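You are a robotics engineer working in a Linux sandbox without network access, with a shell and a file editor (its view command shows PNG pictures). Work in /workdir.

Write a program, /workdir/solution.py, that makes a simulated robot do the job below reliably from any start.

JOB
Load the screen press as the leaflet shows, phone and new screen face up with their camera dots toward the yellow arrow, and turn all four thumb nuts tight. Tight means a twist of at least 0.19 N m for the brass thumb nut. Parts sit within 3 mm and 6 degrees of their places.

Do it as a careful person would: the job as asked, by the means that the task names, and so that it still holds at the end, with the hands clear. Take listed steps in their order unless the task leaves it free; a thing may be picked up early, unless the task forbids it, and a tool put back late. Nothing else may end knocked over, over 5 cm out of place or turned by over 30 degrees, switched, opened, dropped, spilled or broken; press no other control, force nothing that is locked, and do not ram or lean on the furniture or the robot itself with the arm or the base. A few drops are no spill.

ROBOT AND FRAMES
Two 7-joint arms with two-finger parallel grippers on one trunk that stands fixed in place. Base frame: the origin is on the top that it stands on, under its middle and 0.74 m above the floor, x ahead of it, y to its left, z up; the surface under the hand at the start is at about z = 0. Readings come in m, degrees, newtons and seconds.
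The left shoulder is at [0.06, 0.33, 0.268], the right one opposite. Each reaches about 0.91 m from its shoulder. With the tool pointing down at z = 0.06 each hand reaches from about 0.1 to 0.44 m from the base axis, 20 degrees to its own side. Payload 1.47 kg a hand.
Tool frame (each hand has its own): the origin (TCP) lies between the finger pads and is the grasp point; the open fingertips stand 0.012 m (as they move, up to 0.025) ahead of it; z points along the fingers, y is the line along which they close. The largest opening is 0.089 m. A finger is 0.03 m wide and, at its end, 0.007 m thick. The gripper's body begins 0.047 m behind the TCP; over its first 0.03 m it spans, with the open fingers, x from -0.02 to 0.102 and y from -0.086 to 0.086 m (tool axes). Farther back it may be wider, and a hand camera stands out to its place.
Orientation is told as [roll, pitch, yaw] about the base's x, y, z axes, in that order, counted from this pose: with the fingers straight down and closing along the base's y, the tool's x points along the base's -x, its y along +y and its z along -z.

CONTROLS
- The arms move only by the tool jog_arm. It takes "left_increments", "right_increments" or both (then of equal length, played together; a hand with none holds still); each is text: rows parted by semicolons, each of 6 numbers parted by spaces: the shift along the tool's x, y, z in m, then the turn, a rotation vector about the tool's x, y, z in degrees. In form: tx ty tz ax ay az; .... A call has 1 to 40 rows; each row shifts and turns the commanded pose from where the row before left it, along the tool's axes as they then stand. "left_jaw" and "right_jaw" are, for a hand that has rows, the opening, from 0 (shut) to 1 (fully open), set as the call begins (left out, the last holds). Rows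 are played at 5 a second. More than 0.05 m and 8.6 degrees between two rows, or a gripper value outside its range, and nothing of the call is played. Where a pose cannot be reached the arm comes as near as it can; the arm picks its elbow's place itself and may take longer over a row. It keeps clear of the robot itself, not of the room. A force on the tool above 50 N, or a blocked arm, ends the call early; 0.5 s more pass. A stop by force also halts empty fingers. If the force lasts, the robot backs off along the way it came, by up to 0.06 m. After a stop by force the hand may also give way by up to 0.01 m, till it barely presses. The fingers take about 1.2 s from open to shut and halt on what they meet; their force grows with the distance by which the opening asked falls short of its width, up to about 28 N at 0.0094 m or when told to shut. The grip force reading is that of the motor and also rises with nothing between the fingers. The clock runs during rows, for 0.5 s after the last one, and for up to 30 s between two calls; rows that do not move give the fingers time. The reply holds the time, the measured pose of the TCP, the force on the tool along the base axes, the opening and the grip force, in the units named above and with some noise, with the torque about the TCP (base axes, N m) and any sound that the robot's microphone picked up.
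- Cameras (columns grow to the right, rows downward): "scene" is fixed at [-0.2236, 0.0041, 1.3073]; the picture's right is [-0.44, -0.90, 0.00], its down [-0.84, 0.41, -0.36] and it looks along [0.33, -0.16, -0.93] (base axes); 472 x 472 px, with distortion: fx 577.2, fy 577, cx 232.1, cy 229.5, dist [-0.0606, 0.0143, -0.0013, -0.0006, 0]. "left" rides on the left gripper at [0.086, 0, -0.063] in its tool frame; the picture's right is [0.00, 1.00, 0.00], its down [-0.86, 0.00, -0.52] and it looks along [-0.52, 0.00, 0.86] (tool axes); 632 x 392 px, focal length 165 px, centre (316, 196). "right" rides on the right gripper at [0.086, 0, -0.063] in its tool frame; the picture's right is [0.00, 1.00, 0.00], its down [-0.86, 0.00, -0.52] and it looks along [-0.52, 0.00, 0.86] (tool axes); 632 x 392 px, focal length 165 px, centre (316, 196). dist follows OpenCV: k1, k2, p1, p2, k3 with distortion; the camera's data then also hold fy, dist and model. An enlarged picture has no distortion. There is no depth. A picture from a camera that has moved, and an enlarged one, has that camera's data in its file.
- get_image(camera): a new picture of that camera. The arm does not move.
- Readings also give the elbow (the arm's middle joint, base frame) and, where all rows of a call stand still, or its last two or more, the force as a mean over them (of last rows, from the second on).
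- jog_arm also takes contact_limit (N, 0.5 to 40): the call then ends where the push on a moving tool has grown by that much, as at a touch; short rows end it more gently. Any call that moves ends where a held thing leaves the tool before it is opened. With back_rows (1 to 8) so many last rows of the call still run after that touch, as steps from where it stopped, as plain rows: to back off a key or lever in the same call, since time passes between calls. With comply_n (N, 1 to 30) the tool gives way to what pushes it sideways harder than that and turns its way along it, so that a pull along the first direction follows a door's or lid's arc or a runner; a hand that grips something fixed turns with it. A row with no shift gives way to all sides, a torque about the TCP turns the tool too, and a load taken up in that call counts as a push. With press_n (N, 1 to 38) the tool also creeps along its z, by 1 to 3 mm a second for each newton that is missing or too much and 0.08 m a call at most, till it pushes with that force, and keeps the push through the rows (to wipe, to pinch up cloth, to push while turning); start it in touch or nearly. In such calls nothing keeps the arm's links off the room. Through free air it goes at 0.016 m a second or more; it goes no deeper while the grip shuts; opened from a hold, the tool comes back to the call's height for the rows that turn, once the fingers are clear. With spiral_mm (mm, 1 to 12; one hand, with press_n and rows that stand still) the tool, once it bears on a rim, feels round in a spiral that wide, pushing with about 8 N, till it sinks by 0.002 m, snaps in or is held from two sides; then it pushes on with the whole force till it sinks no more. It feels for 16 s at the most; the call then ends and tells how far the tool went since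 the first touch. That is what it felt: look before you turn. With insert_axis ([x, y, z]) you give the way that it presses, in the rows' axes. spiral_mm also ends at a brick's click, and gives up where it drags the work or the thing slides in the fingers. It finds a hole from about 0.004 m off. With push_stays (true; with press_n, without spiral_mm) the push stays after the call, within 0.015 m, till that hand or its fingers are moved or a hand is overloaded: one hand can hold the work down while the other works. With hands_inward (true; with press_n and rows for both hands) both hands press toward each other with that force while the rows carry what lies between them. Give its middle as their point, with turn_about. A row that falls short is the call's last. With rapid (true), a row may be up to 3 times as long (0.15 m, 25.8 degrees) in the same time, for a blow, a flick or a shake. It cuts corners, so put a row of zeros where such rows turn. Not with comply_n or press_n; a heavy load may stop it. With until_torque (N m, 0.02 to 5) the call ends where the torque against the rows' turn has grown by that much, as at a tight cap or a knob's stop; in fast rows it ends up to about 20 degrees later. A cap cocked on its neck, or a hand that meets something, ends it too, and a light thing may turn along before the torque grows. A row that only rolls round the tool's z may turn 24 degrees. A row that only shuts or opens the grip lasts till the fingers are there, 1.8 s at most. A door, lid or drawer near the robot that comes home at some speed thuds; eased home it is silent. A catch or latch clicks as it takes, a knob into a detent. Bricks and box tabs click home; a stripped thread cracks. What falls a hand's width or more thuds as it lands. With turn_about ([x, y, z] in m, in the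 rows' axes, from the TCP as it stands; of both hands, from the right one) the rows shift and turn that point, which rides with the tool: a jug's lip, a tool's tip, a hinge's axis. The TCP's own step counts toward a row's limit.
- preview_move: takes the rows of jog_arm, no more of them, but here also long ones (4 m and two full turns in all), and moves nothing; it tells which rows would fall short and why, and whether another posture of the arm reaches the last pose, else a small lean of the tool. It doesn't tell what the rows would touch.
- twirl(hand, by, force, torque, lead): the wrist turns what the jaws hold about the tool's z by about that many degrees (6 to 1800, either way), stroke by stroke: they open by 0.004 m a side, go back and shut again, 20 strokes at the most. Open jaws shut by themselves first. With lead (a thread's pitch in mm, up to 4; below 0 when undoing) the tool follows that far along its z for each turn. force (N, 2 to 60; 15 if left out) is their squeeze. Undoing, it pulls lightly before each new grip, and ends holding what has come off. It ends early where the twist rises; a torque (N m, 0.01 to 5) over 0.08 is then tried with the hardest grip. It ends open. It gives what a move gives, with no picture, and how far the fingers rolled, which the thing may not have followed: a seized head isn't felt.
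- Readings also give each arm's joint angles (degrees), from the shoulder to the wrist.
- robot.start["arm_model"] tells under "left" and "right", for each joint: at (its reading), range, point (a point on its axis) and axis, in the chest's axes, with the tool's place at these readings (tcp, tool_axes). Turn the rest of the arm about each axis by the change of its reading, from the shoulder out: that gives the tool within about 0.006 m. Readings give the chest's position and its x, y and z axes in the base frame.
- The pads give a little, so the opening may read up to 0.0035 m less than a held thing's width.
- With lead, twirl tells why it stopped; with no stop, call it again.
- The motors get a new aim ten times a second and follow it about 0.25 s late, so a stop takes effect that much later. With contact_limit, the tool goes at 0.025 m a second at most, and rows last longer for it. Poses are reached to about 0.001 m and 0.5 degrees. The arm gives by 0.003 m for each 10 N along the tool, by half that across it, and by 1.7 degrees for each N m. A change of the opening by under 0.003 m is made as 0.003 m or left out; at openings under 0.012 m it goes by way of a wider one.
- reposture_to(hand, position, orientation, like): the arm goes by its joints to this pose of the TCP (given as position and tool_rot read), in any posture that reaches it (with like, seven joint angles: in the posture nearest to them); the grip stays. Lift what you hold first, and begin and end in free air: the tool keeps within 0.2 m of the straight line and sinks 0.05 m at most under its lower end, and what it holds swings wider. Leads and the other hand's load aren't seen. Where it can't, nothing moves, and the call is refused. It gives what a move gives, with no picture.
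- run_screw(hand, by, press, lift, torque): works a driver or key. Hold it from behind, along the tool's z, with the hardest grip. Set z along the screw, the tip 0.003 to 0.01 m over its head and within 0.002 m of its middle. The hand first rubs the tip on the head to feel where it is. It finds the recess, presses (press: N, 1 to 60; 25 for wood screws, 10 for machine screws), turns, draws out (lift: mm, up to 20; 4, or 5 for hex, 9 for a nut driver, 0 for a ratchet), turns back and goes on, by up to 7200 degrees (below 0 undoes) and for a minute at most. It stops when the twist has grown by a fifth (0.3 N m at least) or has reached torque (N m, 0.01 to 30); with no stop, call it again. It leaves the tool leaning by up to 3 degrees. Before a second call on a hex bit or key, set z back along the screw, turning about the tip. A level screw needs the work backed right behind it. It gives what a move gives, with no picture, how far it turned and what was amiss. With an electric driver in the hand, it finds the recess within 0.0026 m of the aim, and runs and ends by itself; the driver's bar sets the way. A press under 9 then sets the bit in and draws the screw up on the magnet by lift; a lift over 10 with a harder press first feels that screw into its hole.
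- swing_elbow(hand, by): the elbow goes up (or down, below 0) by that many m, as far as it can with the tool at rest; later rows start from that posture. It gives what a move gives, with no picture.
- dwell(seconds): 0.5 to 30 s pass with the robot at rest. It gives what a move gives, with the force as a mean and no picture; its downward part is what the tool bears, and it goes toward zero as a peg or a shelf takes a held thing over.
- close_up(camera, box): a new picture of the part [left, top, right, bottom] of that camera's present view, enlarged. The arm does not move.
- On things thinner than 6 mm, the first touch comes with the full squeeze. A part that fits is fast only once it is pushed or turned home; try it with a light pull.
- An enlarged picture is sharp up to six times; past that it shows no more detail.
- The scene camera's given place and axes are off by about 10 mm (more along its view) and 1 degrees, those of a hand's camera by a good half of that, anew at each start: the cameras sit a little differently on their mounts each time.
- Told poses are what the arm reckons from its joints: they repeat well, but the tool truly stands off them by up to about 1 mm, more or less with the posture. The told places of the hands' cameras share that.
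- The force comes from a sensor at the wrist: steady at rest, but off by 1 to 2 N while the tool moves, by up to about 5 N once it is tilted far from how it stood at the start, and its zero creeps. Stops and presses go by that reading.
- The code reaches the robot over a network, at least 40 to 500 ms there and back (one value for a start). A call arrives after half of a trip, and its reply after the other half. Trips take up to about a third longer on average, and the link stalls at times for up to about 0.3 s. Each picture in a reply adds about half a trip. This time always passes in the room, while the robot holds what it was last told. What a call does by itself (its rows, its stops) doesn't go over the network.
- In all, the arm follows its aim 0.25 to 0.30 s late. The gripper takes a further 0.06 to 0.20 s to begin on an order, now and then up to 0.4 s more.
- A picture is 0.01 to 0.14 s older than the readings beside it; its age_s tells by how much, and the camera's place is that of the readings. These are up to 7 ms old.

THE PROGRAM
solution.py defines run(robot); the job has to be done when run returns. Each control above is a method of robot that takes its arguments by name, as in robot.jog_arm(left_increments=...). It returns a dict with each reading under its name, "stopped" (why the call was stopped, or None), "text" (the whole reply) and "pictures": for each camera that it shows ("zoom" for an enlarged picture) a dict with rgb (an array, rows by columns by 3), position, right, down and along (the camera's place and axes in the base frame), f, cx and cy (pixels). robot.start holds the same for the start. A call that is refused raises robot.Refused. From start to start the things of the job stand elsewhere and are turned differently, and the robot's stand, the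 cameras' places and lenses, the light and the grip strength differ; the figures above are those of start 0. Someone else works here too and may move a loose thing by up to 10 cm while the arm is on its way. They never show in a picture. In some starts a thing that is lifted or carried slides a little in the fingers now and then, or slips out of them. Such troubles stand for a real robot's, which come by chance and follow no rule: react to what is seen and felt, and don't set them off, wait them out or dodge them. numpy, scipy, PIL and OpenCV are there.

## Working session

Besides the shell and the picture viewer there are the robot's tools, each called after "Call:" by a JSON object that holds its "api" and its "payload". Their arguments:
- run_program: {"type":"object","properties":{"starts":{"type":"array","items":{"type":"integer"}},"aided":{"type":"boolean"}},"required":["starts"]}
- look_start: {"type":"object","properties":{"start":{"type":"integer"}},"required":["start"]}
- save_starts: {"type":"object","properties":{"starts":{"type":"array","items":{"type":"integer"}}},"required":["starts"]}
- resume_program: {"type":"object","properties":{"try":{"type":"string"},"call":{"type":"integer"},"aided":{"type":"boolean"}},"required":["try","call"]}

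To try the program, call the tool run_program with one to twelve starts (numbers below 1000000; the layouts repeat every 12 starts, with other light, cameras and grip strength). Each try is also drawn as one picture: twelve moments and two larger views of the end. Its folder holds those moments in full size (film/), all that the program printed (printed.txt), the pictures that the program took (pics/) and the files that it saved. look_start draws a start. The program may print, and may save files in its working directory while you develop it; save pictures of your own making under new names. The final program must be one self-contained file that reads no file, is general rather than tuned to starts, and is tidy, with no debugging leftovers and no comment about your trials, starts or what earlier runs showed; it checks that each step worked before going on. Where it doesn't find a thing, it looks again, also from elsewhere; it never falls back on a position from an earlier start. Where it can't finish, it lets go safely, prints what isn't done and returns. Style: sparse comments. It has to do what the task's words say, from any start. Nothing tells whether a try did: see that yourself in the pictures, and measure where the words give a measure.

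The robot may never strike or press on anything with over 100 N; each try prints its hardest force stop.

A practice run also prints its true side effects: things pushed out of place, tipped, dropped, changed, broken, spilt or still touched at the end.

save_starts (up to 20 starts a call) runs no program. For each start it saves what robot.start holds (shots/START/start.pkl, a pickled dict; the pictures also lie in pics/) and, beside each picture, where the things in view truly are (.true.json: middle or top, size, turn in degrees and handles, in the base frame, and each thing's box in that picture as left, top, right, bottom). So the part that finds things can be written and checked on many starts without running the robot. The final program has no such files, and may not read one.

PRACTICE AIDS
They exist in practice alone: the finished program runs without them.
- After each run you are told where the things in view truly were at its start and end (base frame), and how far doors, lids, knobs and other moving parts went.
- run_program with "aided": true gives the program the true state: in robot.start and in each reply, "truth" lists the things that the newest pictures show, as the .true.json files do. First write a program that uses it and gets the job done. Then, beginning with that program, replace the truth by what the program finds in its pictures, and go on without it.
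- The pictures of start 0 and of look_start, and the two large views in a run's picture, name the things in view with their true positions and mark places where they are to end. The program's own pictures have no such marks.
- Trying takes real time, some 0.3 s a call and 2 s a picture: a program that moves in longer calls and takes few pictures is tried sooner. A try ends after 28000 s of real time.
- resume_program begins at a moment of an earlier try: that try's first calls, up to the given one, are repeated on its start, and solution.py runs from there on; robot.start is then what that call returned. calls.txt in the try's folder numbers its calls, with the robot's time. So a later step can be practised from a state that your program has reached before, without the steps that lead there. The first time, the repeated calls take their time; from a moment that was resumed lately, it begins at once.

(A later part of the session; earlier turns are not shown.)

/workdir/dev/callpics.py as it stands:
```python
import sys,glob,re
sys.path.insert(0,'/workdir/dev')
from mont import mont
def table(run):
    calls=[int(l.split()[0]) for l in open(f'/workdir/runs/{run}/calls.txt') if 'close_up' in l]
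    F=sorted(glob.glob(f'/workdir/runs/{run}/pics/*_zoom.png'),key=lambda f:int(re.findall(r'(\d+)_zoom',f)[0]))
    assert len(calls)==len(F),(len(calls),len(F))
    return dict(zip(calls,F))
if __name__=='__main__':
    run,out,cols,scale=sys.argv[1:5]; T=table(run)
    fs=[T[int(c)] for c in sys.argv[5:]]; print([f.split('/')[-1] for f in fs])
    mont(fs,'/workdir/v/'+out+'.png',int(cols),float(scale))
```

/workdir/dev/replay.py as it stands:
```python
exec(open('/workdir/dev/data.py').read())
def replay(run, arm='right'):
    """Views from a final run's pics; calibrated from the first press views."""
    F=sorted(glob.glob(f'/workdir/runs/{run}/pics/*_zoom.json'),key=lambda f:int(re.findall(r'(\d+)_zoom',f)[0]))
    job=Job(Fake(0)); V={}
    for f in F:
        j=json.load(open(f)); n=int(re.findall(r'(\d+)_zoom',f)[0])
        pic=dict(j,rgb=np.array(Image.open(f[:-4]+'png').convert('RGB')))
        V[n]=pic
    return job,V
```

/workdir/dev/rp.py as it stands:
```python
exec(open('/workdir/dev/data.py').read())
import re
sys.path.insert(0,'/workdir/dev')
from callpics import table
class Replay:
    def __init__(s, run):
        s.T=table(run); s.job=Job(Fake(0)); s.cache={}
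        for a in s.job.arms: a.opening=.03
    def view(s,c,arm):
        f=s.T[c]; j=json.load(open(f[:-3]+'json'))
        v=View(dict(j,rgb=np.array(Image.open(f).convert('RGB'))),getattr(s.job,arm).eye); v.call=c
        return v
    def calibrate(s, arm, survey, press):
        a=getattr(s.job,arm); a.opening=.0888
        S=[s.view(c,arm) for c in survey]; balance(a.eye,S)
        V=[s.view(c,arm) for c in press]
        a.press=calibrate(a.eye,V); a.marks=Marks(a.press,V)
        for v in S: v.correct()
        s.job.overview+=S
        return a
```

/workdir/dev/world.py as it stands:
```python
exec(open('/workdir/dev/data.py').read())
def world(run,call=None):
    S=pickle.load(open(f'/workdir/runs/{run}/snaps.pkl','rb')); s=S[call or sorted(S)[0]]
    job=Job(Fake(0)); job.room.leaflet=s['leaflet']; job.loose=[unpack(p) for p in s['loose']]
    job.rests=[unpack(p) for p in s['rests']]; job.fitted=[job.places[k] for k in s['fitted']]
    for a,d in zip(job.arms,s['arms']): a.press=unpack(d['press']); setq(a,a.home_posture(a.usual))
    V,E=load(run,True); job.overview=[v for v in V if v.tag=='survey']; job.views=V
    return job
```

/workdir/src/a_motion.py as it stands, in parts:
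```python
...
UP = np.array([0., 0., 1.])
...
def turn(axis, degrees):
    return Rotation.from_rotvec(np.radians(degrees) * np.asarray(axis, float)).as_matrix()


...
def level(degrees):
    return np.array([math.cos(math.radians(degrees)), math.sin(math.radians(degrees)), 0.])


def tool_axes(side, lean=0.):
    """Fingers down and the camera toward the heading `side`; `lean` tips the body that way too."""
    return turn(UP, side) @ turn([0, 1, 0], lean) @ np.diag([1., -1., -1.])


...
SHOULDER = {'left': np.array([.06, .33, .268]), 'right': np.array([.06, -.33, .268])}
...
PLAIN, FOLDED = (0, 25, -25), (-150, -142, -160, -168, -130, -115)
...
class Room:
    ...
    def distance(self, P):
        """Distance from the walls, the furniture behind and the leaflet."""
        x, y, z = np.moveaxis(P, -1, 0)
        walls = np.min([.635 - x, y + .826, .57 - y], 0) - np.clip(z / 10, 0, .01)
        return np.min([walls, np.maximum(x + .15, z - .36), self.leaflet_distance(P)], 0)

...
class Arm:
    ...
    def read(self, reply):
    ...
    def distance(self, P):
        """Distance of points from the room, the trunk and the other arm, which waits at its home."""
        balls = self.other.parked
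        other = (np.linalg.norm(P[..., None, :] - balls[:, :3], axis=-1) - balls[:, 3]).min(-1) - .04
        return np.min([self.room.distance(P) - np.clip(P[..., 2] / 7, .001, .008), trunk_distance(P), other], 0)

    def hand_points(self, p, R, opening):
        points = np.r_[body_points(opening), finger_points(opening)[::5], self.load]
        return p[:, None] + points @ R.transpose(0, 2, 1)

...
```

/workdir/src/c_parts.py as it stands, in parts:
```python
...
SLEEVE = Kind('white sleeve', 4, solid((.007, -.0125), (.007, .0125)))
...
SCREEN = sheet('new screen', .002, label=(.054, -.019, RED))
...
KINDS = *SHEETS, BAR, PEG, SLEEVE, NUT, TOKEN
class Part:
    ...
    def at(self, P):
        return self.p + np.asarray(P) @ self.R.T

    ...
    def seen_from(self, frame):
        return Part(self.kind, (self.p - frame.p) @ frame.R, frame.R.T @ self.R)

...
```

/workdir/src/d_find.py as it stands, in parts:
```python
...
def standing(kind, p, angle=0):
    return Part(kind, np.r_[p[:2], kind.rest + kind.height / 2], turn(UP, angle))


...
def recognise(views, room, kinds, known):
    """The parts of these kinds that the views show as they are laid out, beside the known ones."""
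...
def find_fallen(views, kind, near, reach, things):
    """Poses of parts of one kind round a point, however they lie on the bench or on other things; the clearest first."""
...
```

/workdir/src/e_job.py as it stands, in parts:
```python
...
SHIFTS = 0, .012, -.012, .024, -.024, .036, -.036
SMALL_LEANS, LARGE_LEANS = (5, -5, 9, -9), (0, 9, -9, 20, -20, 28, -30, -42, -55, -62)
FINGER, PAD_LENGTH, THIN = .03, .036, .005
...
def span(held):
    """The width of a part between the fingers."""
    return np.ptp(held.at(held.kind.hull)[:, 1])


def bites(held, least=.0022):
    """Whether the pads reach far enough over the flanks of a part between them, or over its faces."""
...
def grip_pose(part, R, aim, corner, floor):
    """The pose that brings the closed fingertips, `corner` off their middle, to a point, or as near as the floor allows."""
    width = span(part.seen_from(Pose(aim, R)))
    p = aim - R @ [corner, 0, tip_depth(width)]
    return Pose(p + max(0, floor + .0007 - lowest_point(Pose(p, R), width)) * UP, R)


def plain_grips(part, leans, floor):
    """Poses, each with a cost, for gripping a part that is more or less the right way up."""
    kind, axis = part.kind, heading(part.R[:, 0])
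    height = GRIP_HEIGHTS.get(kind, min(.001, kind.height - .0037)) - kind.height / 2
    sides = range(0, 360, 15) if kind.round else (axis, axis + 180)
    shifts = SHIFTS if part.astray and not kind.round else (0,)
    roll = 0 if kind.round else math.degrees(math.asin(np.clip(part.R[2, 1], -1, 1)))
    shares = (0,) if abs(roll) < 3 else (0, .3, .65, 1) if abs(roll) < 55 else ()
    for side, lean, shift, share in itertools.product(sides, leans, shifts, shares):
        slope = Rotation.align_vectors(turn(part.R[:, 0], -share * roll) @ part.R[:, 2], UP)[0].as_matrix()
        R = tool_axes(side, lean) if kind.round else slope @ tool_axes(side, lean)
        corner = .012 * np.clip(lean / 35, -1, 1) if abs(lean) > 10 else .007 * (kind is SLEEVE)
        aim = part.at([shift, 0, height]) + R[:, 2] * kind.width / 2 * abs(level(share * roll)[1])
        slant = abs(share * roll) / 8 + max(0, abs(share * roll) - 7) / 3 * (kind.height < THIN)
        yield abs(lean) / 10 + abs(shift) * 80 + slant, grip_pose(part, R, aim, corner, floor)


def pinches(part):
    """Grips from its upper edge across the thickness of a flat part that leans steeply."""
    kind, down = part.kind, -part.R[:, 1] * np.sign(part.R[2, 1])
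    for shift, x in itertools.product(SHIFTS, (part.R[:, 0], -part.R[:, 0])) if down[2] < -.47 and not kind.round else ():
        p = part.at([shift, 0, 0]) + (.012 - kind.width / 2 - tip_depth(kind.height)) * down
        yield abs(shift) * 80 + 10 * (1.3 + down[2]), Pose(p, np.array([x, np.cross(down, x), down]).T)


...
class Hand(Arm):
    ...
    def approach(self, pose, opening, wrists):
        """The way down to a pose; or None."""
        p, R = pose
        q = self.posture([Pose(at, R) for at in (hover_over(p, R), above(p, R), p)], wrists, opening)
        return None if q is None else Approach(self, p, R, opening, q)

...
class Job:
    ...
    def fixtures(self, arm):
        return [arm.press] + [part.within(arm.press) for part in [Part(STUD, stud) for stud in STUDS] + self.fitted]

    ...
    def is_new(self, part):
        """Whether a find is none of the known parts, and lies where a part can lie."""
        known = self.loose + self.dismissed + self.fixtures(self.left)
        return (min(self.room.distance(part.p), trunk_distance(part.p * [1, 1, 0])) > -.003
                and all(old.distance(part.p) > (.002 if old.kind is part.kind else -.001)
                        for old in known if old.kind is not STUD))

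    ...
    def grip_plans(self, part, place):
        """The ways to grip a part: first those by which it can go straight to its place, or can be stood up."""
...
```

```bash
cd /workdir; cat > dev/t75.py <<'E'
exec(open('/workdir/dev/rp.py').read())
r=Replay('050_start325'); C=sorted(r.T)
L=r.calibrate('left',C[:3],C[3:11]); R=r.calibrate('right',C[11:15],C[15:23])
print([(c,round(r.view(c,'right').f/165.3,2),r.view(c,'right').p.round(3)) for c in C if 600<c<800])
job=r.job
job.loose=recognise(job.overview,job.room,KINDS,job.fixtures(L))
print([(p.kind.name,p.p.round(3),round(p.match,2)) for p in job.loose])
R.opening=.066
V=[r.view(c,'right') for c in (719,722,725)]
for near in ([.18,-.6,.001],[.18,-.6,.01]):
  for p in find_fallen(V,SCREEN,np.array(near),.07,[]): print(p.p,p.match,job.is_new(p))
E
python dev/t75.py; sed -n 700,750p runs/050_start325/calls.txt | tr '\n' ';'
```

```text
[(603, 1.6, array([ 0.234, -0.026,  0.193])), (608, 1.6, array([ 0.228, -0.137,  0.242])), (611, 1.6, array([ 0.202, -0.19 ,  0.242])), (614, 1.6, array([ 0.262, -0.187,  0.243])), (629, 1.2, array([ 0.325, -0.173,  0.118])), (651, 1.7, array([ 0.286, -0.469,  0.192])), (654, 1.7, array([ 0.143, -0.391,  0.192])), (657, 1.7, array([ 0.145, -0.555,  0.193])), (672, 1.2, array([ 0.326, -0.173,  0.114])), (692, 1.7, array([ 0.427, -0.545,  0.192])), (695, 1.7, array([ 0.265, -0.522,  0.192])), (698, 1.7, array([ 0.327, -0.673,  0.191])), (709, 1.2, array([ 0.326, -0.173,  0.112])), (719, 1.6, array([ 0.214, -0.601,  0.243])), (722, 1.6, array([ 0.162, -0.57 ,  0.243])), (725, 1.6, array([ 0.162, -0.629,  0.243])), (728, 1.7, array([ 0.28 , -0.603,  0.191])), (731, 1.7, array([ 0.142, -0.517,  0.192])), (734, 1.7, array([ 0.136, -0.681,  0.193])), (749, 1.2, array([ 0.326, -0.172,  0.102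])), (761, 1.7, array([ 0.271, -0.619,  0.194])), (764, 1.7, array([ 0.149, -0.511,  0.194])), (767, 1.7, array([ 0.118, -0.672,  0.193])), (786, 1.7, array([ 0.205, -0.081,  0.191])), (789, 1.7, array([ 0.166, -0.24 ,  0.193])), (792, 1.7, array([ 0.323, -0.193,  0.193])), (795, 1.6, array([ 0.233, -0.136,  0.244])), (798, 1.6, array([ 0.2  , -0.187,  0.243]))]
[('bed mat', array([ 0.179, -0.038,  0.014]), np.float64(0.92)), ('new screen', array([ 0.19 , -0.292,  0.013]), np.float64(0.9)), ('phone', array([0.158, 0.05 , 0.016]), np.float64(0.88)), ('cross bar', array([ 0.298, -0.344,  0.016]), np.float64(0.83)), ('cross bar', array([ 0.34 , -0.344,  0.016]), np.float64(0.77)), ('cushion pad', array([ 0.192, -0.38 ,  0.016]), np.float64(0.74)), ('pressure plate', array([ 0.192, -0.472,  0.016]), np.float64(0.93)), ('thumb nut', array([ 0.248, -0.572,  0.006]), np.float64(0.93)), ('white sleeve', array([0.229, 0.165, 0.012]), np.float64(0.93)), ('red peg', array([0.301, 0.118, 0.016]), np.float64(0.93)), ('thumb nut', array([ 0.313, -0.484,  0.011]), np.float64(0.9)), ('thumb nut', array([ 0.41 , -0.493,  0.005]), np.float64(0.89)), ('white sleeve', array([0.334, 0.153, 0.013]), np.float64(0.89)), ('white sleeve', array([ 0.386, -0.187,  0.01 ]), np.float64(0.88)), ('red peg', array([ 0.408, -0.085,  0.015]), np.float64(0.88)), ('thumb nut', array([ 0.399, -0.367,  0.006]), np.float64(0.87)), ('red peg', array([ 0.365, -0.127,  0.015]), np.float64(0.86)), ('white sleeve', array([0.399, 0.088, 0.013]), np.float64(0.84)), ('red peg', array([0.285, 0.178, 0.015]), np.float64(0.82)), ('job token', array([0.146, 0.139, 0.016]), np.float64(0.79))]
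[ 0.1872 -0.5999  0.0013] 0.9360788784114378 True
[ 0.1872 -0.5999  0.0013] 0.9360788784114378 True
700 976.6 s preview_move;701 980.9 s jog_arm;702 983.6 s jog_arm;703 987.7 s jog_arm;704 988.9 s jog_arm;705 990.2 s jog_arm;706 991.5 s jog_arm;707 992.7 s jog_arm;708 995.3 s jog_arm;709 995.4 s close_up;710 997.2 s jog_arm;711 998.0 s preview_move;712 1006.7 s jog_arm;713 1008.4 s jog_arm;714 1009.6 s jog_arm;715 1010.9 s jog_arm;716 1012.5 s jog_arm;717 1012.7 s preview_move;718 1016.0 s jog_arm;719 1016.1 s close_up;720 1016.4 s preview_move;721 1020.4 s jog_arm;722 1020.5 s close_up;723 1020.8 s preview_move;724 1024.8 s jog_arm;725 1025.0 s close_up;726 1030.8 s preview_move;727 1038.1 s jog_arm;728 1038.2 s close_up;729 1038.5 s preview_move;730 1042.5 s jog_arm;731 1042.7 s close_up;732 1042.9 s preview_move;733 1047.0 s jog_arm;734 1047.1 s close_up;735 1054.4 s jog_arm;736 1054.6 s preview_move;737 1058.8 s jog_arm;738 1061.8 s jog_arm;739 1063.1 s jog_arm;740 1064.4 s jog_arm;741 1065.6 s jog_arm;742 1066.9 s jog_arm;743 1071.2 s jog_arm;744 1072.5 s jog_arm;745 1073.7 s jog_arm;746 1075.0 s jog_arm;747 1076.2 s jog_arm;748 1078.3 s jog_arm;749 1078.4 s close_up;750 1080.4 s jog_arm;
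```

```bash
cd /workdir; cat dev/t70.py | head -40; cat dev/t71.py | head -40; cat dev/t64.py | head -30; sed -n 609,700p runs/050_start326/calls.txt | tr '\n' ';'
```

```text
exec(open('/workdir/dev/world.py').read())
job=world('044_start100')
job.loose=[p for p in job.loose if np.linalg.norm(p.p[:2]-[.04,-.409])>.02]
arm=job.right
for xy in ([.041,-.409],[.038,-.407],[.040,-.411]):
    part=standing(NUT,np.array(xy)); print(xy, np.hypot(*(part.p-SHOULDER['right'])[:2]).round(4))
    for wr,nm in ((PLAIN,'P'),(FOLDED,'F')):
      print(nm,'     ',' '.join('%4d'%s for s in range(30,150,5)))
      for lean in (-20,-30,-36,-42,-48,-55,-62,-68):
        row=[]
        for side in range(30,150,5):
            R=tool_axes(side,lean); corner=.012*np.clip(lean/35,-1,1)
            pose=grip_pose(part,R,part.at([0,0,.005-NUT.height/2]),corner,0)
            held=part.seen_from(pose); op=span(held)+.008
            if not bites(held): row.append('   b'); continue
            P=arm.hand_points(pose.p[None],pose.R[None],op)[0]
            g=arm.distance(P[P[:,2]>-1]).min()
            w=arm.approach(pose,op,wr)
            row.append('%4.0f'%(g*1e3) if w else ('   t' if g<=0 else '   k'))
        print('%4d  '%lean,' '.join(row))
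exec(open('/workdir/dev/replay.py').read())
job,P=replay('046_start304')
arm=job.right; e=arm.eye
S=[View(P[n],e) for n in (52,55,60,64)]; balance(e,S)
arm.press=job.left.press=calibrate(e,[View(P[n],e) for n in (68,71,75,78,82,85,89,92)]); print(LOG[-1], e.gains)
for v in S: v.correct()
L=recognise(S,job.room,[NUT],job.fixtures(arm)); print([(p.p.round(4),round(p.match,2)) for p in L])
part=min(L,key=lambda p:np.linalg.norm(p.p[:2]-[.04,-.409]))
arm.opening=.039
V=[View(P[n],e) for n in (921,924)]
for v in V:
    print('guesses',[(g.p.round(4),in_sight(v,g,job.room,job.fixtures(arm)),v.sees(g.at(g.kind.hull[::5])).mean(),job.room.shows(v.p,g.p)) for g in guesses(v,[NUT])])
    t=face(v,part); print('hue',np.degrees(np.arctan2(t[:,2],t[:,1])).round().tolist(),np.hypot(t[:,1],t[:,2]).round(2).tolist(), looks_right(v,part))
print([(p.p,p.match) for p in recognise(V,job.room,[NUT],job.fixtures(arm))])
s=refine(part,V,.005); print(s.p,s.match,[looks_right(v,s) for v in V])
W=[View(P[936],e)]
for vs in (W,V,V+W):
  for k in range(2): print(len(vs),[(p.p.round(4),p.R[:,2].round(2),round(p.match,2)) for p in find_fallen(vs,NUT,part.p,CLOSE,job.fixtures(arm))][:3])
board([overlay(v,s,size=300) for v in V+W],'a',3)
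for v in V+W:
    t=face(v,part); print(np.c_[t[:,0],np.hypot(t[:,1],t[:,2])][::6].round(2).tolist())
exec(open('dev/data.py').read())
for s,pairs in ((136,((961,979),)),(112,((770,776),(770,802),(1024,1039)))):
    V,E=load(f'044_start{s}',True)
    for v in V: v.correct()
    for a,b in pairs:
        vs=[v for v in V if v.tag.startswith('over th') and b-30<v.call<=b][-(1 if s==136 else 2):]+[v for v in V if v.tag.startswith('search th') and v.call<=a][-3:]
        for rep in range(2):
            f=find_fallen(vs,NUT,np.array([.041,-.409,.01] if s==136 else [.078,-.415,.01]),.07,[])
            print(s,b,round(baseline(vs),2),[(q.p.round(4),q.R[:,2].round(1),round(q.match,2)) for q in f[:3]])
609 854.6 s close_up;610 859.0 s jog_arm;611 859.2 s preview_move;612 862.3 s jog_arm;613 862.5 s close_up;614 862.8 s preview_move;615 864.9 s jog_arm;616 865.1 s close_up;617 868.6 s preview_move;618 870.5 s jog_arm;619 871.9 s jog_arm;620 873.5 s jog_arm;621 876.4 s preview_move;622 877.5 s jog_arm;623 877.7 s close_up;624 878.0 s preview_move;625 880.0 s jog_arm;626 880.2 s close_up;627 880.8 s preview_move;628 888.9 s jog_arm;629 889.0 s close_up;630 889.4 s preview_move;631 898.1 s jog_arm;632 900.1 s jog_arm;633 900.3 s close_up;634 900.7 s preview_move;635 902.8 s jog_arm;636 903.0 s close_up;637 933.2 s preview_move;638 939.5 s jog_arm;639 939.8 s close_up;640 940.0 s preview_move;641 942.5 s jog_arm;642 942.7 s close_up;643 973.0 s preview_move;644 975.5 s jog_arm;645 975.7 s close_up;646 976.0 s preview_move;647 979.6 s jog_arm;648 979.8 s close_up;649 998.3 s preview_move;650 1002.8 s jog_arm;651 1003.0 s preview_move;652 1006.7 s jog_arm;653 1006.9 s close_up;654 1007.2 s preview_move;655 1012.9 s jog_arm;656 1013.1 s close_up;657 1015.5 s preview_move;658 1016.8 s jog_arm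;659 1016.9 s close_up;660 1017.2 s preview_move;661 1020.5 s jog_arm;662 1020.7 s close_up;663 1021.0 s preview_move;664 1024.3 s jog_arm;665 1024.5 s close_up;666 1024.8 s preview_move;667 1032.7 s jog_arm;668 1032.9 s close_up;669 1033.4 s preview_move;670 1037.5 s jog_arm;671 1037.7 s preview_move;672 1043.6 s jog_arm;673 1043.8 s close_up;674 1044.1 s preview_move;675 1048.2 s jog_arm;676 1048.4 s close_up;677 1050.4 s preview_move;678 1059.1 s jog_arm;679 1061.2 s jog_arm;680 1061.4 s close_up;681 1061.7 s preview_move;682 1067.4 s jog_arm;683 1067.6 s close_up;684 1069.3 s preview_move;685 1074.0 s jog_arm;686 1074.2 s close_up;687 1074.5 s preview_move;688 1079.4 s jog_arm;689 1079.6 s close_up;690 1080.0 s preview_move;691 1088.1 s jog_arm;692 1088.3 s close_up;693 1090.7 s preview_move;694 1094.8 s jog_arm;695 1095.0 s close_up;696 1095.3 s preview_move;697 1099.6 s jog_arm;698 1101.2 s reposture_to;699 1101.5 s preview_move;700 1109.8 s jog_arm;
```

```bash
cd /workdir; cat dev/world.py; cat > dev/t77.py <<'E'
exec(open('/workdir/dev/world.py').read())
job=world('048_start314')
job.loose=[p for p in job.loose if np.linalg.norm(p.p[:2]-[.089,.25])>.07]
arm=job.left
part=standing(SLEEVE,np.array([.0883,.2492])); job.loose.append(part)
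t=time.time(); print(len(list(itertools.islice(job.grip_plans(part,None),5))),time.time()-t)
for wr,nm in ((PLAIN,'P'),(FOLDED,'F')):
      sides=range(-180,180,15)
      print(nm,'     ',' '.join('%4d'%s for s in sides))
      for lean in (40,28,20,9,0,-9,-20,-30,-36,-42,-48,-55,-62,-68,-75):
        row=[]
        for side in sides:
            R=tool_axes(side,lean); corner=.012*np.clip(lean/35,-1,1)
            pose=grip_pose(part,R,part.at([0,0,.014-SLEEVE.height/2]),corner,0)
            held=part.seen_from(pose); op=span(held)+.008
            if not bites(held): row.append('   b'); continue
            P=arm.hand_points(pose.p[None],pose.R[None],op)[0]
            g=arm.distance(P[P[:,2]>-1]).min()
            w=arm.approach(pose,op,wr)
            row.append('%4.0f'%(g*1e3) if w else ('   t' if g<=0 else '   k'))
        print('%4d  '%lean,' '.join(row))
E
python dev/t77.py; sed -n '/^sleeve\|^white sleeve/,$p' runs/048_start314/log.txt | sed -n 1,60p | cut -c1-220
```

```text
exec(open('/workdir/dev/data.py').read())
def world(run,call=None):
    S=pickle.load(open(f'/workdir/runs/{run}/snaps.pkl','rb')); s=S[call or sorted(S)[0]]
    job=Job(Fake(0)); job.room.leaflet=s['leaflet']; job.loose=[unpack(p) for p in s['loose']]
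    job.rests=[unpack(p) for p in s['rests']]; job.fitted=[job.places[k] for k in s['fitted']]
    for a,d in zip(job.arms,s['arms']): a.press=unpack(d['press']); setq(a,a.home_posture(a.usual))
    V,E=load(run,True); job.overview=[v for v in V if v.tag=='survey']; job.views=V
    return job
0 9.663073539733887
P       -180 -165 -150 -135 -120 -105  -90  -75  -60  -45  -30  -15    0   15   30   45   60   75   90  105  120  135  150  165
  40      t    t    t    t    t    t    t    t    t    t    t    t    t    t    t    t    t    t    t    t    t    t    t    t
  28      t    t    t    t    t    t    k    t    t    t    t    t    t    t    t    t    t    t    t    t    t    t    t    t
  20      t    t    t    t    t    t    t    k    t    t    t    t    t    t    t    t    t    t    t    t    t    t    t    t
   9      t    t    t    t    t    t    t    t    t    t    t    t    t    t    t    t    t    t    t    t    t    t    t    t
   0      t    t    t    t    t    t    t    t    t    t    t    t    t    t    t    t    t    t    t    t    t    t    t    t
  -9      t    t    t    t    t    t    t    t    t    t    t    t    t    t    t    t    t    t    t    t    t    t    t    t
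 -20      t    t    t    t    t    t    t    t    t    t    t    t    t    t    t    t    t    t    t    t    t    t    t    t
 -30      t    t    t    t    t    t    t    t    t    t    t    t    t    t    t    t    t    t    t    t    t    t    t    t
 -36      t    t    t    t    t    t    t    t    t    t    t    t    t    t    t    t    t    t    t    t    t    t    t    t
 -42      t    t    t    t    t    t    t    t    t    t    t    t    t    t    t    t    t    t    t    t    t    t    t    t
 -48      t    t    t    t    t    t    t    t    t    t    t    t    t    t    t    t    t    t    t    t    t    t    t    t
 -55      t    t    t    t    t    t    t    t    t    t    t    t    t    t    t    t    t    t    t    t    t    t    t    t
 -62      t    t    t    t    t    t    t    t    t    t    t    t    t    t    t    t    t    t    t    t    t    t    t    t
 -68      t    t    t    t    t    t    t    t    t    t    t    t    t    t    t    t    t    t    t    t    t    t    t    t
 -75      t    t    t    t    t    t    t    t    t    t    t    t    t    t    t    t    t    t    t    t    t    t    t    t
F       -180 -165 -150 -135 -120 -105  -90  -75  -60  -45  -30  -15    0   15   30   45   60   75   90  105  120  135  150  165
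  40      t    t    t    t    t    t    t    t    t    t    t    t    t    t    t    t    t    t    t    t    t    t    t    t
  28      t    t    t    t    t    t    k    t    t    t    t    t    t    t    t    t    t    t    t    t    t    t    t    t
  20      t    t    t    t    t    t    t    k    t    t    t    t    t    t    t    t    t    t    t    t    t    t    t    t
   9      t    t    t    t    t    t    t    t    t    t    t    t    t    t    t    t    t    t    t    t    t    t    t    t
   0      t    t    t    t    t    t    t    t    t    t    t    t    t    t    t    t    t    t    t    t    t    t    t    t
  -9      t    t    t    t    t    t    t    t    t    t    t    t    t    t    t    t    t    t    t    t    t    t    t    t
 -20      t    t    t    t    t    t    t    t    t    t    t    t    t    t    t    t    t    t    t    t    t    t    t    t
 -30      t    t    t    t    t    t    t    t    t    t    t    t    t    t    t    t    t    t    t    t    t    t    t    t
 -36      t    t    t    t    t    t    t    t    t    t    t    t    t    t    t    t    t    t    t    t    t    t    t    t
 -42      t    t    t    t    t    t    t    t    t    t    t    t    t    t    t    t    t    t    t    t    t    t    t    t
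 -48      t    t    t    t    t    t    t    t    t    t    t    t    t    t    t    t    t    t    t    t    t    t    t    t
 -55      t    t    t    t    t    t    t    t    t    t    t    t    t    t    t    t    t    t    t    t    t    t    t    t
 -62      t    t    t    t    t    t    t    t    t    t    t    t    t    t    t    t    t    t    t    t    t    t    t    t
 -68      t    t    t    t    t    t    t    t    t    t    t    t    t    t    t    t    t    t    t    t    t    t    t    t
 -75      t    t    t    t    t    t    t    t    t    t    t    t    t    t    t    t    t    t    t    t    t    t    t    t
white sleeve [ 0.374 -0.218  0.012] [0. 0. 1.] 0.86 try 1 call 513
  seen right [ 0.3745 -0.2181  0.012 ] [ 0.1  0.3 -0.4] 0.85 2 1
  near [-135.    0.    0.] [-0.5 -0.4  0.4] 0.86 [ 0.  -0.  -0.3] 0.84 [ 142.  -45. -102.  130.  123.  -55.   31.]
   mark 0 [-0.4 -0.4] 0.94
   lower True [ 0.   0.2 46.1] [ 0.2 -0.2 -0.3]
   spiral [ 0.9 -1.7 -2.6] [ 0.4 -1.8  4.3] 
  seated 70 [ 134.  -58.  -71.  171.  114.  -60. -125.]
  check white sleeve [0.6 0.  0.1] 0.4 0.71 True
white sleeve [0.406 0.068 0.012] [0. 0. 1.] 0.93 try 1 call 546
  seen left [0.4057 0.0681 0.0119] [ 0.1 -0.3 -0.5] 0.92 2 1
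  near [-45.   0.   0.] [-0.   0.1  0.2] 0.8 [0.1 0.  0.2] 0.87 [-82. -19. 120. 136.  27.  37. -28.]
   mark 1 [ 1.6 -0.8] 0.65
   lower True [-0.5 -0.3 15.2] [ 0.4 -1.4 -0.2]
   spiral [ 0.7 -1.  -1. ] [-2.  -1.2  6.9] it sank and bears again, or is
  seated 70 [-67. -57. 120.  91.  54.  66. 108.]
  check white sleeve [ 0.5 -0.3  0.1] 0.0 0.77 True
white sleeve [0.196 0.182 0.013] [0. 0. 1.] 0.93 try 1 call 585
  seen left [0.1965 0.1819 0.0123] [ 0.2 -0.3 -0.3] 0.94 2 1
  near [135.   0.   0.] [0.2 0.  0. ] 0.88 [0.  0.1 0.1] 0.91 [ 95.  -2. -47. 151. 176. -31.   7.]
refused left [ 86. -34. -70. 134. 144. -64.  15.] [ -6. -38.   0. 158.   0.  60.   0.] [0.33 0.36 0.18]
refused left [ 86. -34. -70. 134. 144. -64.  15.] [ 40. -36. -35. 146.  72.  -2.   8.] [0.542 0.358 0.354]
refused left [ 62. -34. -52. 140. 109. -32.  10.] [ 40. -36. -35. 146.  72.  -2.   8.] [0.542 0.358 0.354]
STOP 621 jog_arm stopped in row 18 (left hand): the held thing left the tool; the commanded pose is now the measured one
TROUBLE stopped in row 18 (left hand): the held thing left the tool; the commanded pose is now the measured one
LOST white sleeve [0.3199 0.0183 0.1413]
search white sleeve [0.32  0.018 0.141] 3 call 631 [(array([0.4571, 0.0486, 0.007 ]), array([0.01, 1.  , 0.  ]), np.float64(0.37), True, ''), (array([ 0.4581, -0.065 ,  0.007 ]), array([-0.01,  1.  ,  0.  ]), np.float64(
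white sleeve [0.143 0.258 0.013] [0. 0. 1.] 0.91 try 1 call 631
  seen left [0.1431 0.258  0.0125] [ 0.3 -0.1 -0.3] 0.93 2 1
TROUBLE the left arm fell short
white sleeve [0.143 0.258 0.012] [0. 0. 1.] 0.93 try 2 call 642
  seen left [0.1431 0.2584 0.0127] [0.  0.4 0.2] 0.92 2 1
  near [-75.  27.   7.] [ 0.1 -0.6 -0.1] 0.87 [-0.1  0.  -0.3] 0.87 [ 51. -34.   7. 176.  -5.  64. -16.]
  aside left [0.3   0.2   0.012] [-0. -0.  1.] [-50.  21.  18.] [ 0.1 -0.2 -0.6] [-1.  -0.4  0.4] call 668
over white sleeve [0.3   0.2   0.012] 3 call 679 [(array([0.2995, 0.1997, 0.0125]), array([0., 0., 1.]), np.float64(0.74), True, ''), (array([0.2995, 0.1997, 0.0125]), array([0., 0., 1.]), np.float64(0.74), True, '')]
search white sleeve [0.3   0.2   0.012] 3 call 688 [(array([0.2994, 0.1998, 0.0125]), array([0., 0., 1.]), np.float64(0.83), False, ''), (array([0.2994, 0.1998, 0.0125]), array([0., 0., 1.]), np.float64(0.82), False, '')
white sleeve [0.3   0.2   0.012] [0. 0. 1.] 0.74 try 1 call 688
  seen left [0.2994 0.1998 0.0123] [-0.1  0.1 -0.2] 0.93 2 1
  near [-30.   0.   0.] [ 0.1 -0.3 -0. ] 0.91 [-0.  -0.1 -0.1] 0.9 [ 36. -20.  -9. 169.  -6.  31.   3.]
   mark 0 [0. 0.] 0.95
   lower True [-0.2 -0.5 46.5] [-0.1  0.2  0.2]
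   spiral [-0.5  1.3 -3.2] [-0.1  1.6  5.9] 
  seated -80 [ 60.  15.  15. 132.  -8.  33.  -1.]
  check white sleeve [-0.  -0.3  0.1] 0.7 0.67 False
  check white sleeve [-0.1 -0.5  0.6] 1.5 0.72 False
over white sleeve [ 0.187 -0.123  0.028] 3 call 739 [(array([ 0.1863, -0.1222,  0.0285]), array([0., 0., 1.]), np.float64(0.55), True, ''), (array([ 0.1863, -0.1222,  0.0285]), array([0., 0., 1.]), np.float64(0.54), True
search white sleeve [ 0.187 -0.123  0.028] 3 call 748 [(array([ 0.1861, -0.1223,  0.031 ]), array([0., 0., 1.]), np.float64(0.68), False, ''), (array([ 0.1861, -0.1223,  0.031 ]), array([0., 0., 1.]), np.float64(0.68), F
preview right [154. -46. -53. 148. 142. -68. -64.] 11 [ 0.18  -0.035  0.13 ] 130 right hand would fall short: row 11 (row 11: joint 1 at its end (1 is at the shoulder); short by 0.01 m and 22.0 degrees; another posture o
preview right [154. -46. -53. 148. 142. -68. -64.] 12 [ 0.18  -0.035  0.13 ] 130 right hand would fall short: row 12 (row 12: joint 1 at its end (1 is at the shoulder); short by 0.012 m and 17.0 degrees; another posture 
preview right [154. -46. -53. 148. 142. -68. -64.] 12 [ 0.18  -0.035  0.13 ] 130 right hand would fall short: row 12 (row 12: joint 1 at its end (1 is at the shoulder); short by 0.049 m and 0.0 degrees; another posture o
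preview right [ 55. -24. -82. 126. 152. -60.   2.] 6 [ 0.18  -0.035  0.13 ] 130 right hand would fall short: row 6 (row 6: joint 1 at its end (1 is at the shoulder); short by 0.013 m and 1.0 degrees; another posture of t
preview right [ 55. -24. -82. 126. 152. -60.   2.] 7 [ 0.18  -0.035  0.13 ] 130 right hand would fall short: row 7 (row 7: joint 1 at its end (1 is at the shoulder); short by 0.013 m and 1.0 degrees; another posture of t
preview right [ 55. -24. -82. 126. 152. -60.   2.] 7 [ 0.18  -0.035  0.13 ] 130 right hand would fall short: row 7 (row 7: joint 1 at its end (1 is at the shoulder); short by 0.044 m and 1.0 degrees; another posture of t
preview right [168. -20. -94. 131. 153. -50. 142.] 6 [ 0.18  -0.035  0.13 ] -110 right hand would fall short: row 5, 6 (row 5: joint 1 at its end (1 is at the shoulder); short by 0.005 m and 14.0 degrees; another posture
preview right [168. -20. -94. 131. 153. -50. 142.] 6 [ 0.18  -0.035  0.13 ] -110 right hand would fall short: row 6 (row 6: joint 1 at its end (1 is at the shoulder); short by 0.049 m and 7.0 degrees; another posture of 
preview right [168. -20. -94. 131. 153. -50. 142.] 7 [ 0.18  -0.035  0.13 ] -110 right hand would fall short: row 6, 7 (row 6: joint 1 at its end (1 is at the shoulder); short by 0.008 m and 11.0 degrees; another posture
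preview right [ 55. -24. -82. 127. 152. -60.   2.] 6 [ 0.18  -0.035  0.13 ] -110 right hand would fall short: row 6 (row 6: joint 1 at its end (1 is at the shoulder); short by 0.013 m and 2.0 degrees; another posture of 
preview right [ 55. -24. -82. 127. 152. -60.   2.] 7 [ 0.18  -0.035  0.13 ] -110 right hand would fall short: row 7 (row 7: joint 1 at its end (1 is at the shoulder); short by 0.013 m and 2.0 degrees; another posture of 
preview right [ 55. -24. -82. 127. 152. -60.   2.] 7 [ 0.18  -0.035  0.13 ] -110 right hand would fall short: row 7 (row 7: joint 1 at its end (1 is at the shoulder); short by 0.042 m and 1.0 degrees; another posture of 
preview right [ 55. -24. -82. 127. 152. -60.   2.] 7 [0.193 0.003 0.13 ] -110 right hand would fall short: row 7 (row 7: joint 1 at its end (1 is at the shoulder); short by 0.059 m and 7.0 degrees; another posture of the
preview right [ 55. -24. -82. 127. 152. -60.   2.] 8 [0.193 0.003 0.13 ] -110 right hand would fall short: row 7, 8 (row 7: joint 1 at its end (1 is at the shoulder); short by 0.038 m and 5.0 degrees; another posture of 
```

```bash
cd /workdir; cat > dev/t77.py <<'E'
exec(open('/workdir/dev/world.py').read())
job=world('048_start314')
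job.loose=[p for p in job.loose if np.linalg.norm(p.p[:2]-[.089,.25])>.07]
arm=job.left
part=standing(SLEEVE,np.array([.0883,.2492])); job.loose.append(part)
for c in (0,-.012):
  for wr,nm in ((PLAIN,'P'),(FOLDED,'F')):
      sides=[-105,-90,-75,-60,-45,-30,45,60,75,90,105,120,135,150,165]
      print(nm,c,'     ',' '.join('%4d'%s for s in sides))
      for lean in (55,40,28,20,-20,-30,-36,-42,-48,-55,-62,-68):
        row=[]
        for side in sides:
            R=tool_axes(side,lean); corner=c*np.clip(lean/35,-1,1)
            pose=grip_pose(part,R,part.at([0,0,.014-SLEEVE.height/2]),corner,0)
            held=part.seen_from(pose); op=span(held)+.008
            if not bites(held): row.append('   b'); continue
            P=arm.hand_points(pose.p[None],pose.R[None],op)[0]
            g=arm.distance(P[P[:,2]>-1]).min()
            w=arm.approach(pose,op,wr)
            row.append('%4.0f'%(g*1e3) if w else ('   t' if g<=0 else '   k'))
        print('%4d  '%lean,' '.join(row))
E
python dev/t77.py
```

```text
P 0       -105  -90  -75  -60  -45  -30   45   60   75   90  105  120  135  150  165
  55      k    k    k    k    k    k    t    t    t    t    t    t    t    t    t
  40      4    k    k    k    k    3    t    t    t    t    t    t    t    t    t
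  28      k    5    6    3    k    t    t    t    t    t    t    t    t    t    t
  20      t    k    k    k    t    t    t    t    t    t    t    t    t    t    t
 -20      t    t    t    t    t    t    t    t    t    t    t    t    t    t    t
 -30      t    t    t    t    t    t    t    t    t    t    t    t    t    t    t
 -36      t    t    t    t    t    t    t    t    t    t    t    t    t    t    t
 -42      t    t    t    t    t    t    t    t    t    t    k    k    k    4    t
 -48      t    t    t    t    t    t    t    t    t    k    k    k    k    k    t
 -55      t    t    t    t    t    t    t    t    t    k    k    k    k    k    1
 -62      t    t    t    t    t    t    t    t    t    k    6    k    k    k    3
 -68      t    t    t    t    t    t    t    t    k    k    k    k    k    k    k
F 0       -105  -90  -75  -60  -45  -30   45   60   75   90  105  120  135  150  165
  55      k    k    k    k    k    k    t    t    t    t    t    t    t    t    t
  40      k    k    k    k    k    3    t    t    t    t    t    t    t    t    t
  28      k    5    6    3    k    t    t    t    t    t    t    t    t    t    t
  20      t    k    2    k    t    t    t    t    t    t    t    t    t    t    t
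 -20      t    t    t    t    t    t    t    t    t    t    t    t    t    t    t
 -30      t    t    t    t    t    t    t    t    t    t    t    t    t    t    t
 -36      t    t    t    t    t    t    t    t    t    t    t    t    t    t    t
 -42      t    t    t    t    t    t    t    t    t    t    k    k    k    4    t
 -48      t    t    t    t    t    t    t    t    t    k    k    k    k    k    t
 -55      t    t    t    t    t    t    t    t    t    k    k    k    k    k    1
 -62      t    t    t    t    t    t    t    t    t    k    k    k    k    k    k
 -68      t    t    t    t    t    t    t    t    k    k    k    k    k    k    k
P -0.012       -105  -90  -75  -60  -45  -30   45   60   75   90  105  120  135  150  165
  55      b    b    b    b    b    b    b    b    b    b    b    b    b    b    b
  40      b    b    b    b    b    b    b    b    b    b    b    b    b    b    b
  28      k    k   10    k    k    k    t    t    t    t    t    t    t    t    t
  20      k    k    k    k    k    t    t    t    t    t    t    t    t    t    t
 -20      t    t    t    t    t    t    t    t    t    t    t    t    t    t    t
 -30      t    t    t    t    t    t    t    t    t    t    t    t    t    t    t
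 -36      b    b    b    b    b    b    b    b    b    b    b    b    b    b    b
 -42      b    b    b    b    b    b    b    b    b    b    b    b    b    b    b
 -48      b    b    b    b    b    b    b    b    b    b    b    b    b    b    b
 -55      b    b    b    b    b    b    b    b    b    b    b    b    b    b    b
 -62      b    b    b    b    b    b    b    b    b    b    b    b    b    b    b
 -68      b    b    b    b    b    b    b    b    b    b    b    b    b    b    b
F -0.012       -105  -90  -75  -60  -45  -30   45   60   75   90  105  120  135  150  165
  55      b    b    b    b    b    b    b    b    b    b    b    b    b    b    b
  40      b    b    b    b    b    b    b    b    b    b    b    b    b    b    b
  28      k    k   10    k    k    k    t    t    t    t    t    t    t    t    t
  20      k    4    k    k    2    t    t    t    t    t    t    t    t    t    t
 -20      t    t    t    t    t    t    t    t    t    t    t    t    t    t    t
 -30      t    t    t    t    t    t    t    t    t    t    t    t    t    t    t
 -36      b    b    b    b    b    b    b    b    b    b    b    b    b    b    b
 -42      b    b    b    b    b    b    b    b    b    b    b    b    b    b    b
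 -48      b    b    b    b    b    b    b    b    b    b    b    b    b    b    b
 -55      b    b    b    b    b    b    b    b    b    b    b    b    b    b    b
 -62      b    b    b    b    b    b    b    b    b    b    b    b    b    b    b
 -68      b    b    b    b    b    b    b    b    b    b    b    b    b    b    b
```

```bash
cd /workdir; nproc; cat dev/ed.py; python - <<'E'
s=open('src/e_job.py').read()
old=s[s.index("    for side, lean, shift, share in itertools.product(sides, leans, shifts, shares):"):s.index("def pinches(part):")]
new='''    corners = (1, 0, -1) if kind.round else (1,)
    for side, lean, shift, share, way in itertools.product(sides, leans, shifts, shares, corners):
        slope = Rotation.align_vectors(turn(part.R[:, 0], -share * roll) @ part.R[:, 2], UP)[0].as_matrix()
        R = tool_axes(side, lean) if kind.round else slope @ tool_axes(side, lean)
        corner = way * .012 * np.clip(lean / 35, -1, 1) if abs(lean) > 10 else .007 * (kind is SLEEVE)
        aim = part.at([shift, 0, height]) + R[:, 2] * kind.width / 2 * abs(level(share * roll)[1])
        slant = abs(share * roll) / 8 + max(0, abs(share * roll) - 7) / 3 * (kind.height < THIN)
        if way == 1 or abs(lean) > 10:
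            yield abs(lean) / 10 + abs(shift) * 80 + slant + 2 * (1 - way), grip_pose(part, R, aim, corner, floor)


'''
s=s.replace(old,new).replace("(0, 9, -9, 20, -20, 28, -30, -42, -55, -62)","(0, 9, -9, 20, -20, 28, -30, 40, -42, -55, -62)")
open('src/e_job.py','w').write(s)
E
cat > dev/t78.py <<'E'
import os; os.environ['OMP_NUM_THREADS']=os.environ['OPENBLAS_NUM_THREADS']='1'
exec(open('/workdir/dev/world.py').read())
import multiprocessing as mp
job=world('048_start314')
def one(a):
    kn,name,r,b=a
    base=SHOULDER[name]*[1,1,0] if name in SHOULDER else np.zeros(3)
    part=standing(BYNAME[kn],base+r*level(b)); job.loose=[part]; job.rests=[]
    t=time.time(); n=len(list(itertools.islice(job.grip_plans(part,None),3)))
    return n
B={'left':(-150,-120,-90,-60,-30),'right':(-120,-60,0,60,90,120,150)}
with mp.Pool(os.cpu_count()) as pool:
  for kn in sys.argv[1].split(','):
    for name in B:
      print(kn,name,B[name])
      for r in eval(sys.argv[2]): print('  ',r,pool.map(one,[(kn,name,r,b) for b in B[name]]),flush=True)
E
time timeout 400 python dev/t78.py 'white sleeve,red peg' '(.075,.082,.09,.1)'
```

```text
2
A,B,C,D,J=['/workdir/src/'+x+'.py' for x in 'a_motion b_camera c_parts d_find e_job'.split()]
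def sub(f,a,b,n=1):
    s=open(f).read(); assert s.count(a)>=1,(f,a); open(f,'w').write(s.replace(a,b) if n==0 else s.replace(a,b,n))
def between(f,a,b,new):
    s=open(f).read(); i=s.index(a); j=s.index(b,i) if b else len(s); open(f,'w').write(s[:i]+new+s[j:])
white sleeve left (-150, -120, -90, -60, -30)
   0.075 [0, 2, 3, 3, 3]
   0.082 [0, 3, 3, 3, 3]
   0.09 [0, 3, 3, 3, 3]
   0.1 [3, 3, 3, 3, 3]
white sleeve right (-120, -60, 0, 60, 90, 120, 150)
   0.075 [3, 3, 3, 3, 3, 3, 0]
   0.082 [3, 3, 3, 3, 3, 3, 0]
   0.09 [3, 3, 3, 3, 3, 3, 0]
   0.1 [3, 3, 3, 3, 3, 3, 3]
red peg left (-150, -120, -90, -60, -30)
   0.075 [0, 2, 3, 3, 3]
   0.082 [0, 3, 3, 3, 3]
   0.09 [0, 3, 3, 3, 3]
   0.1 [3, 3, 3, 3, 3]
real	6m40.028s
user	0m1.782s
sys	0m0.156s
```

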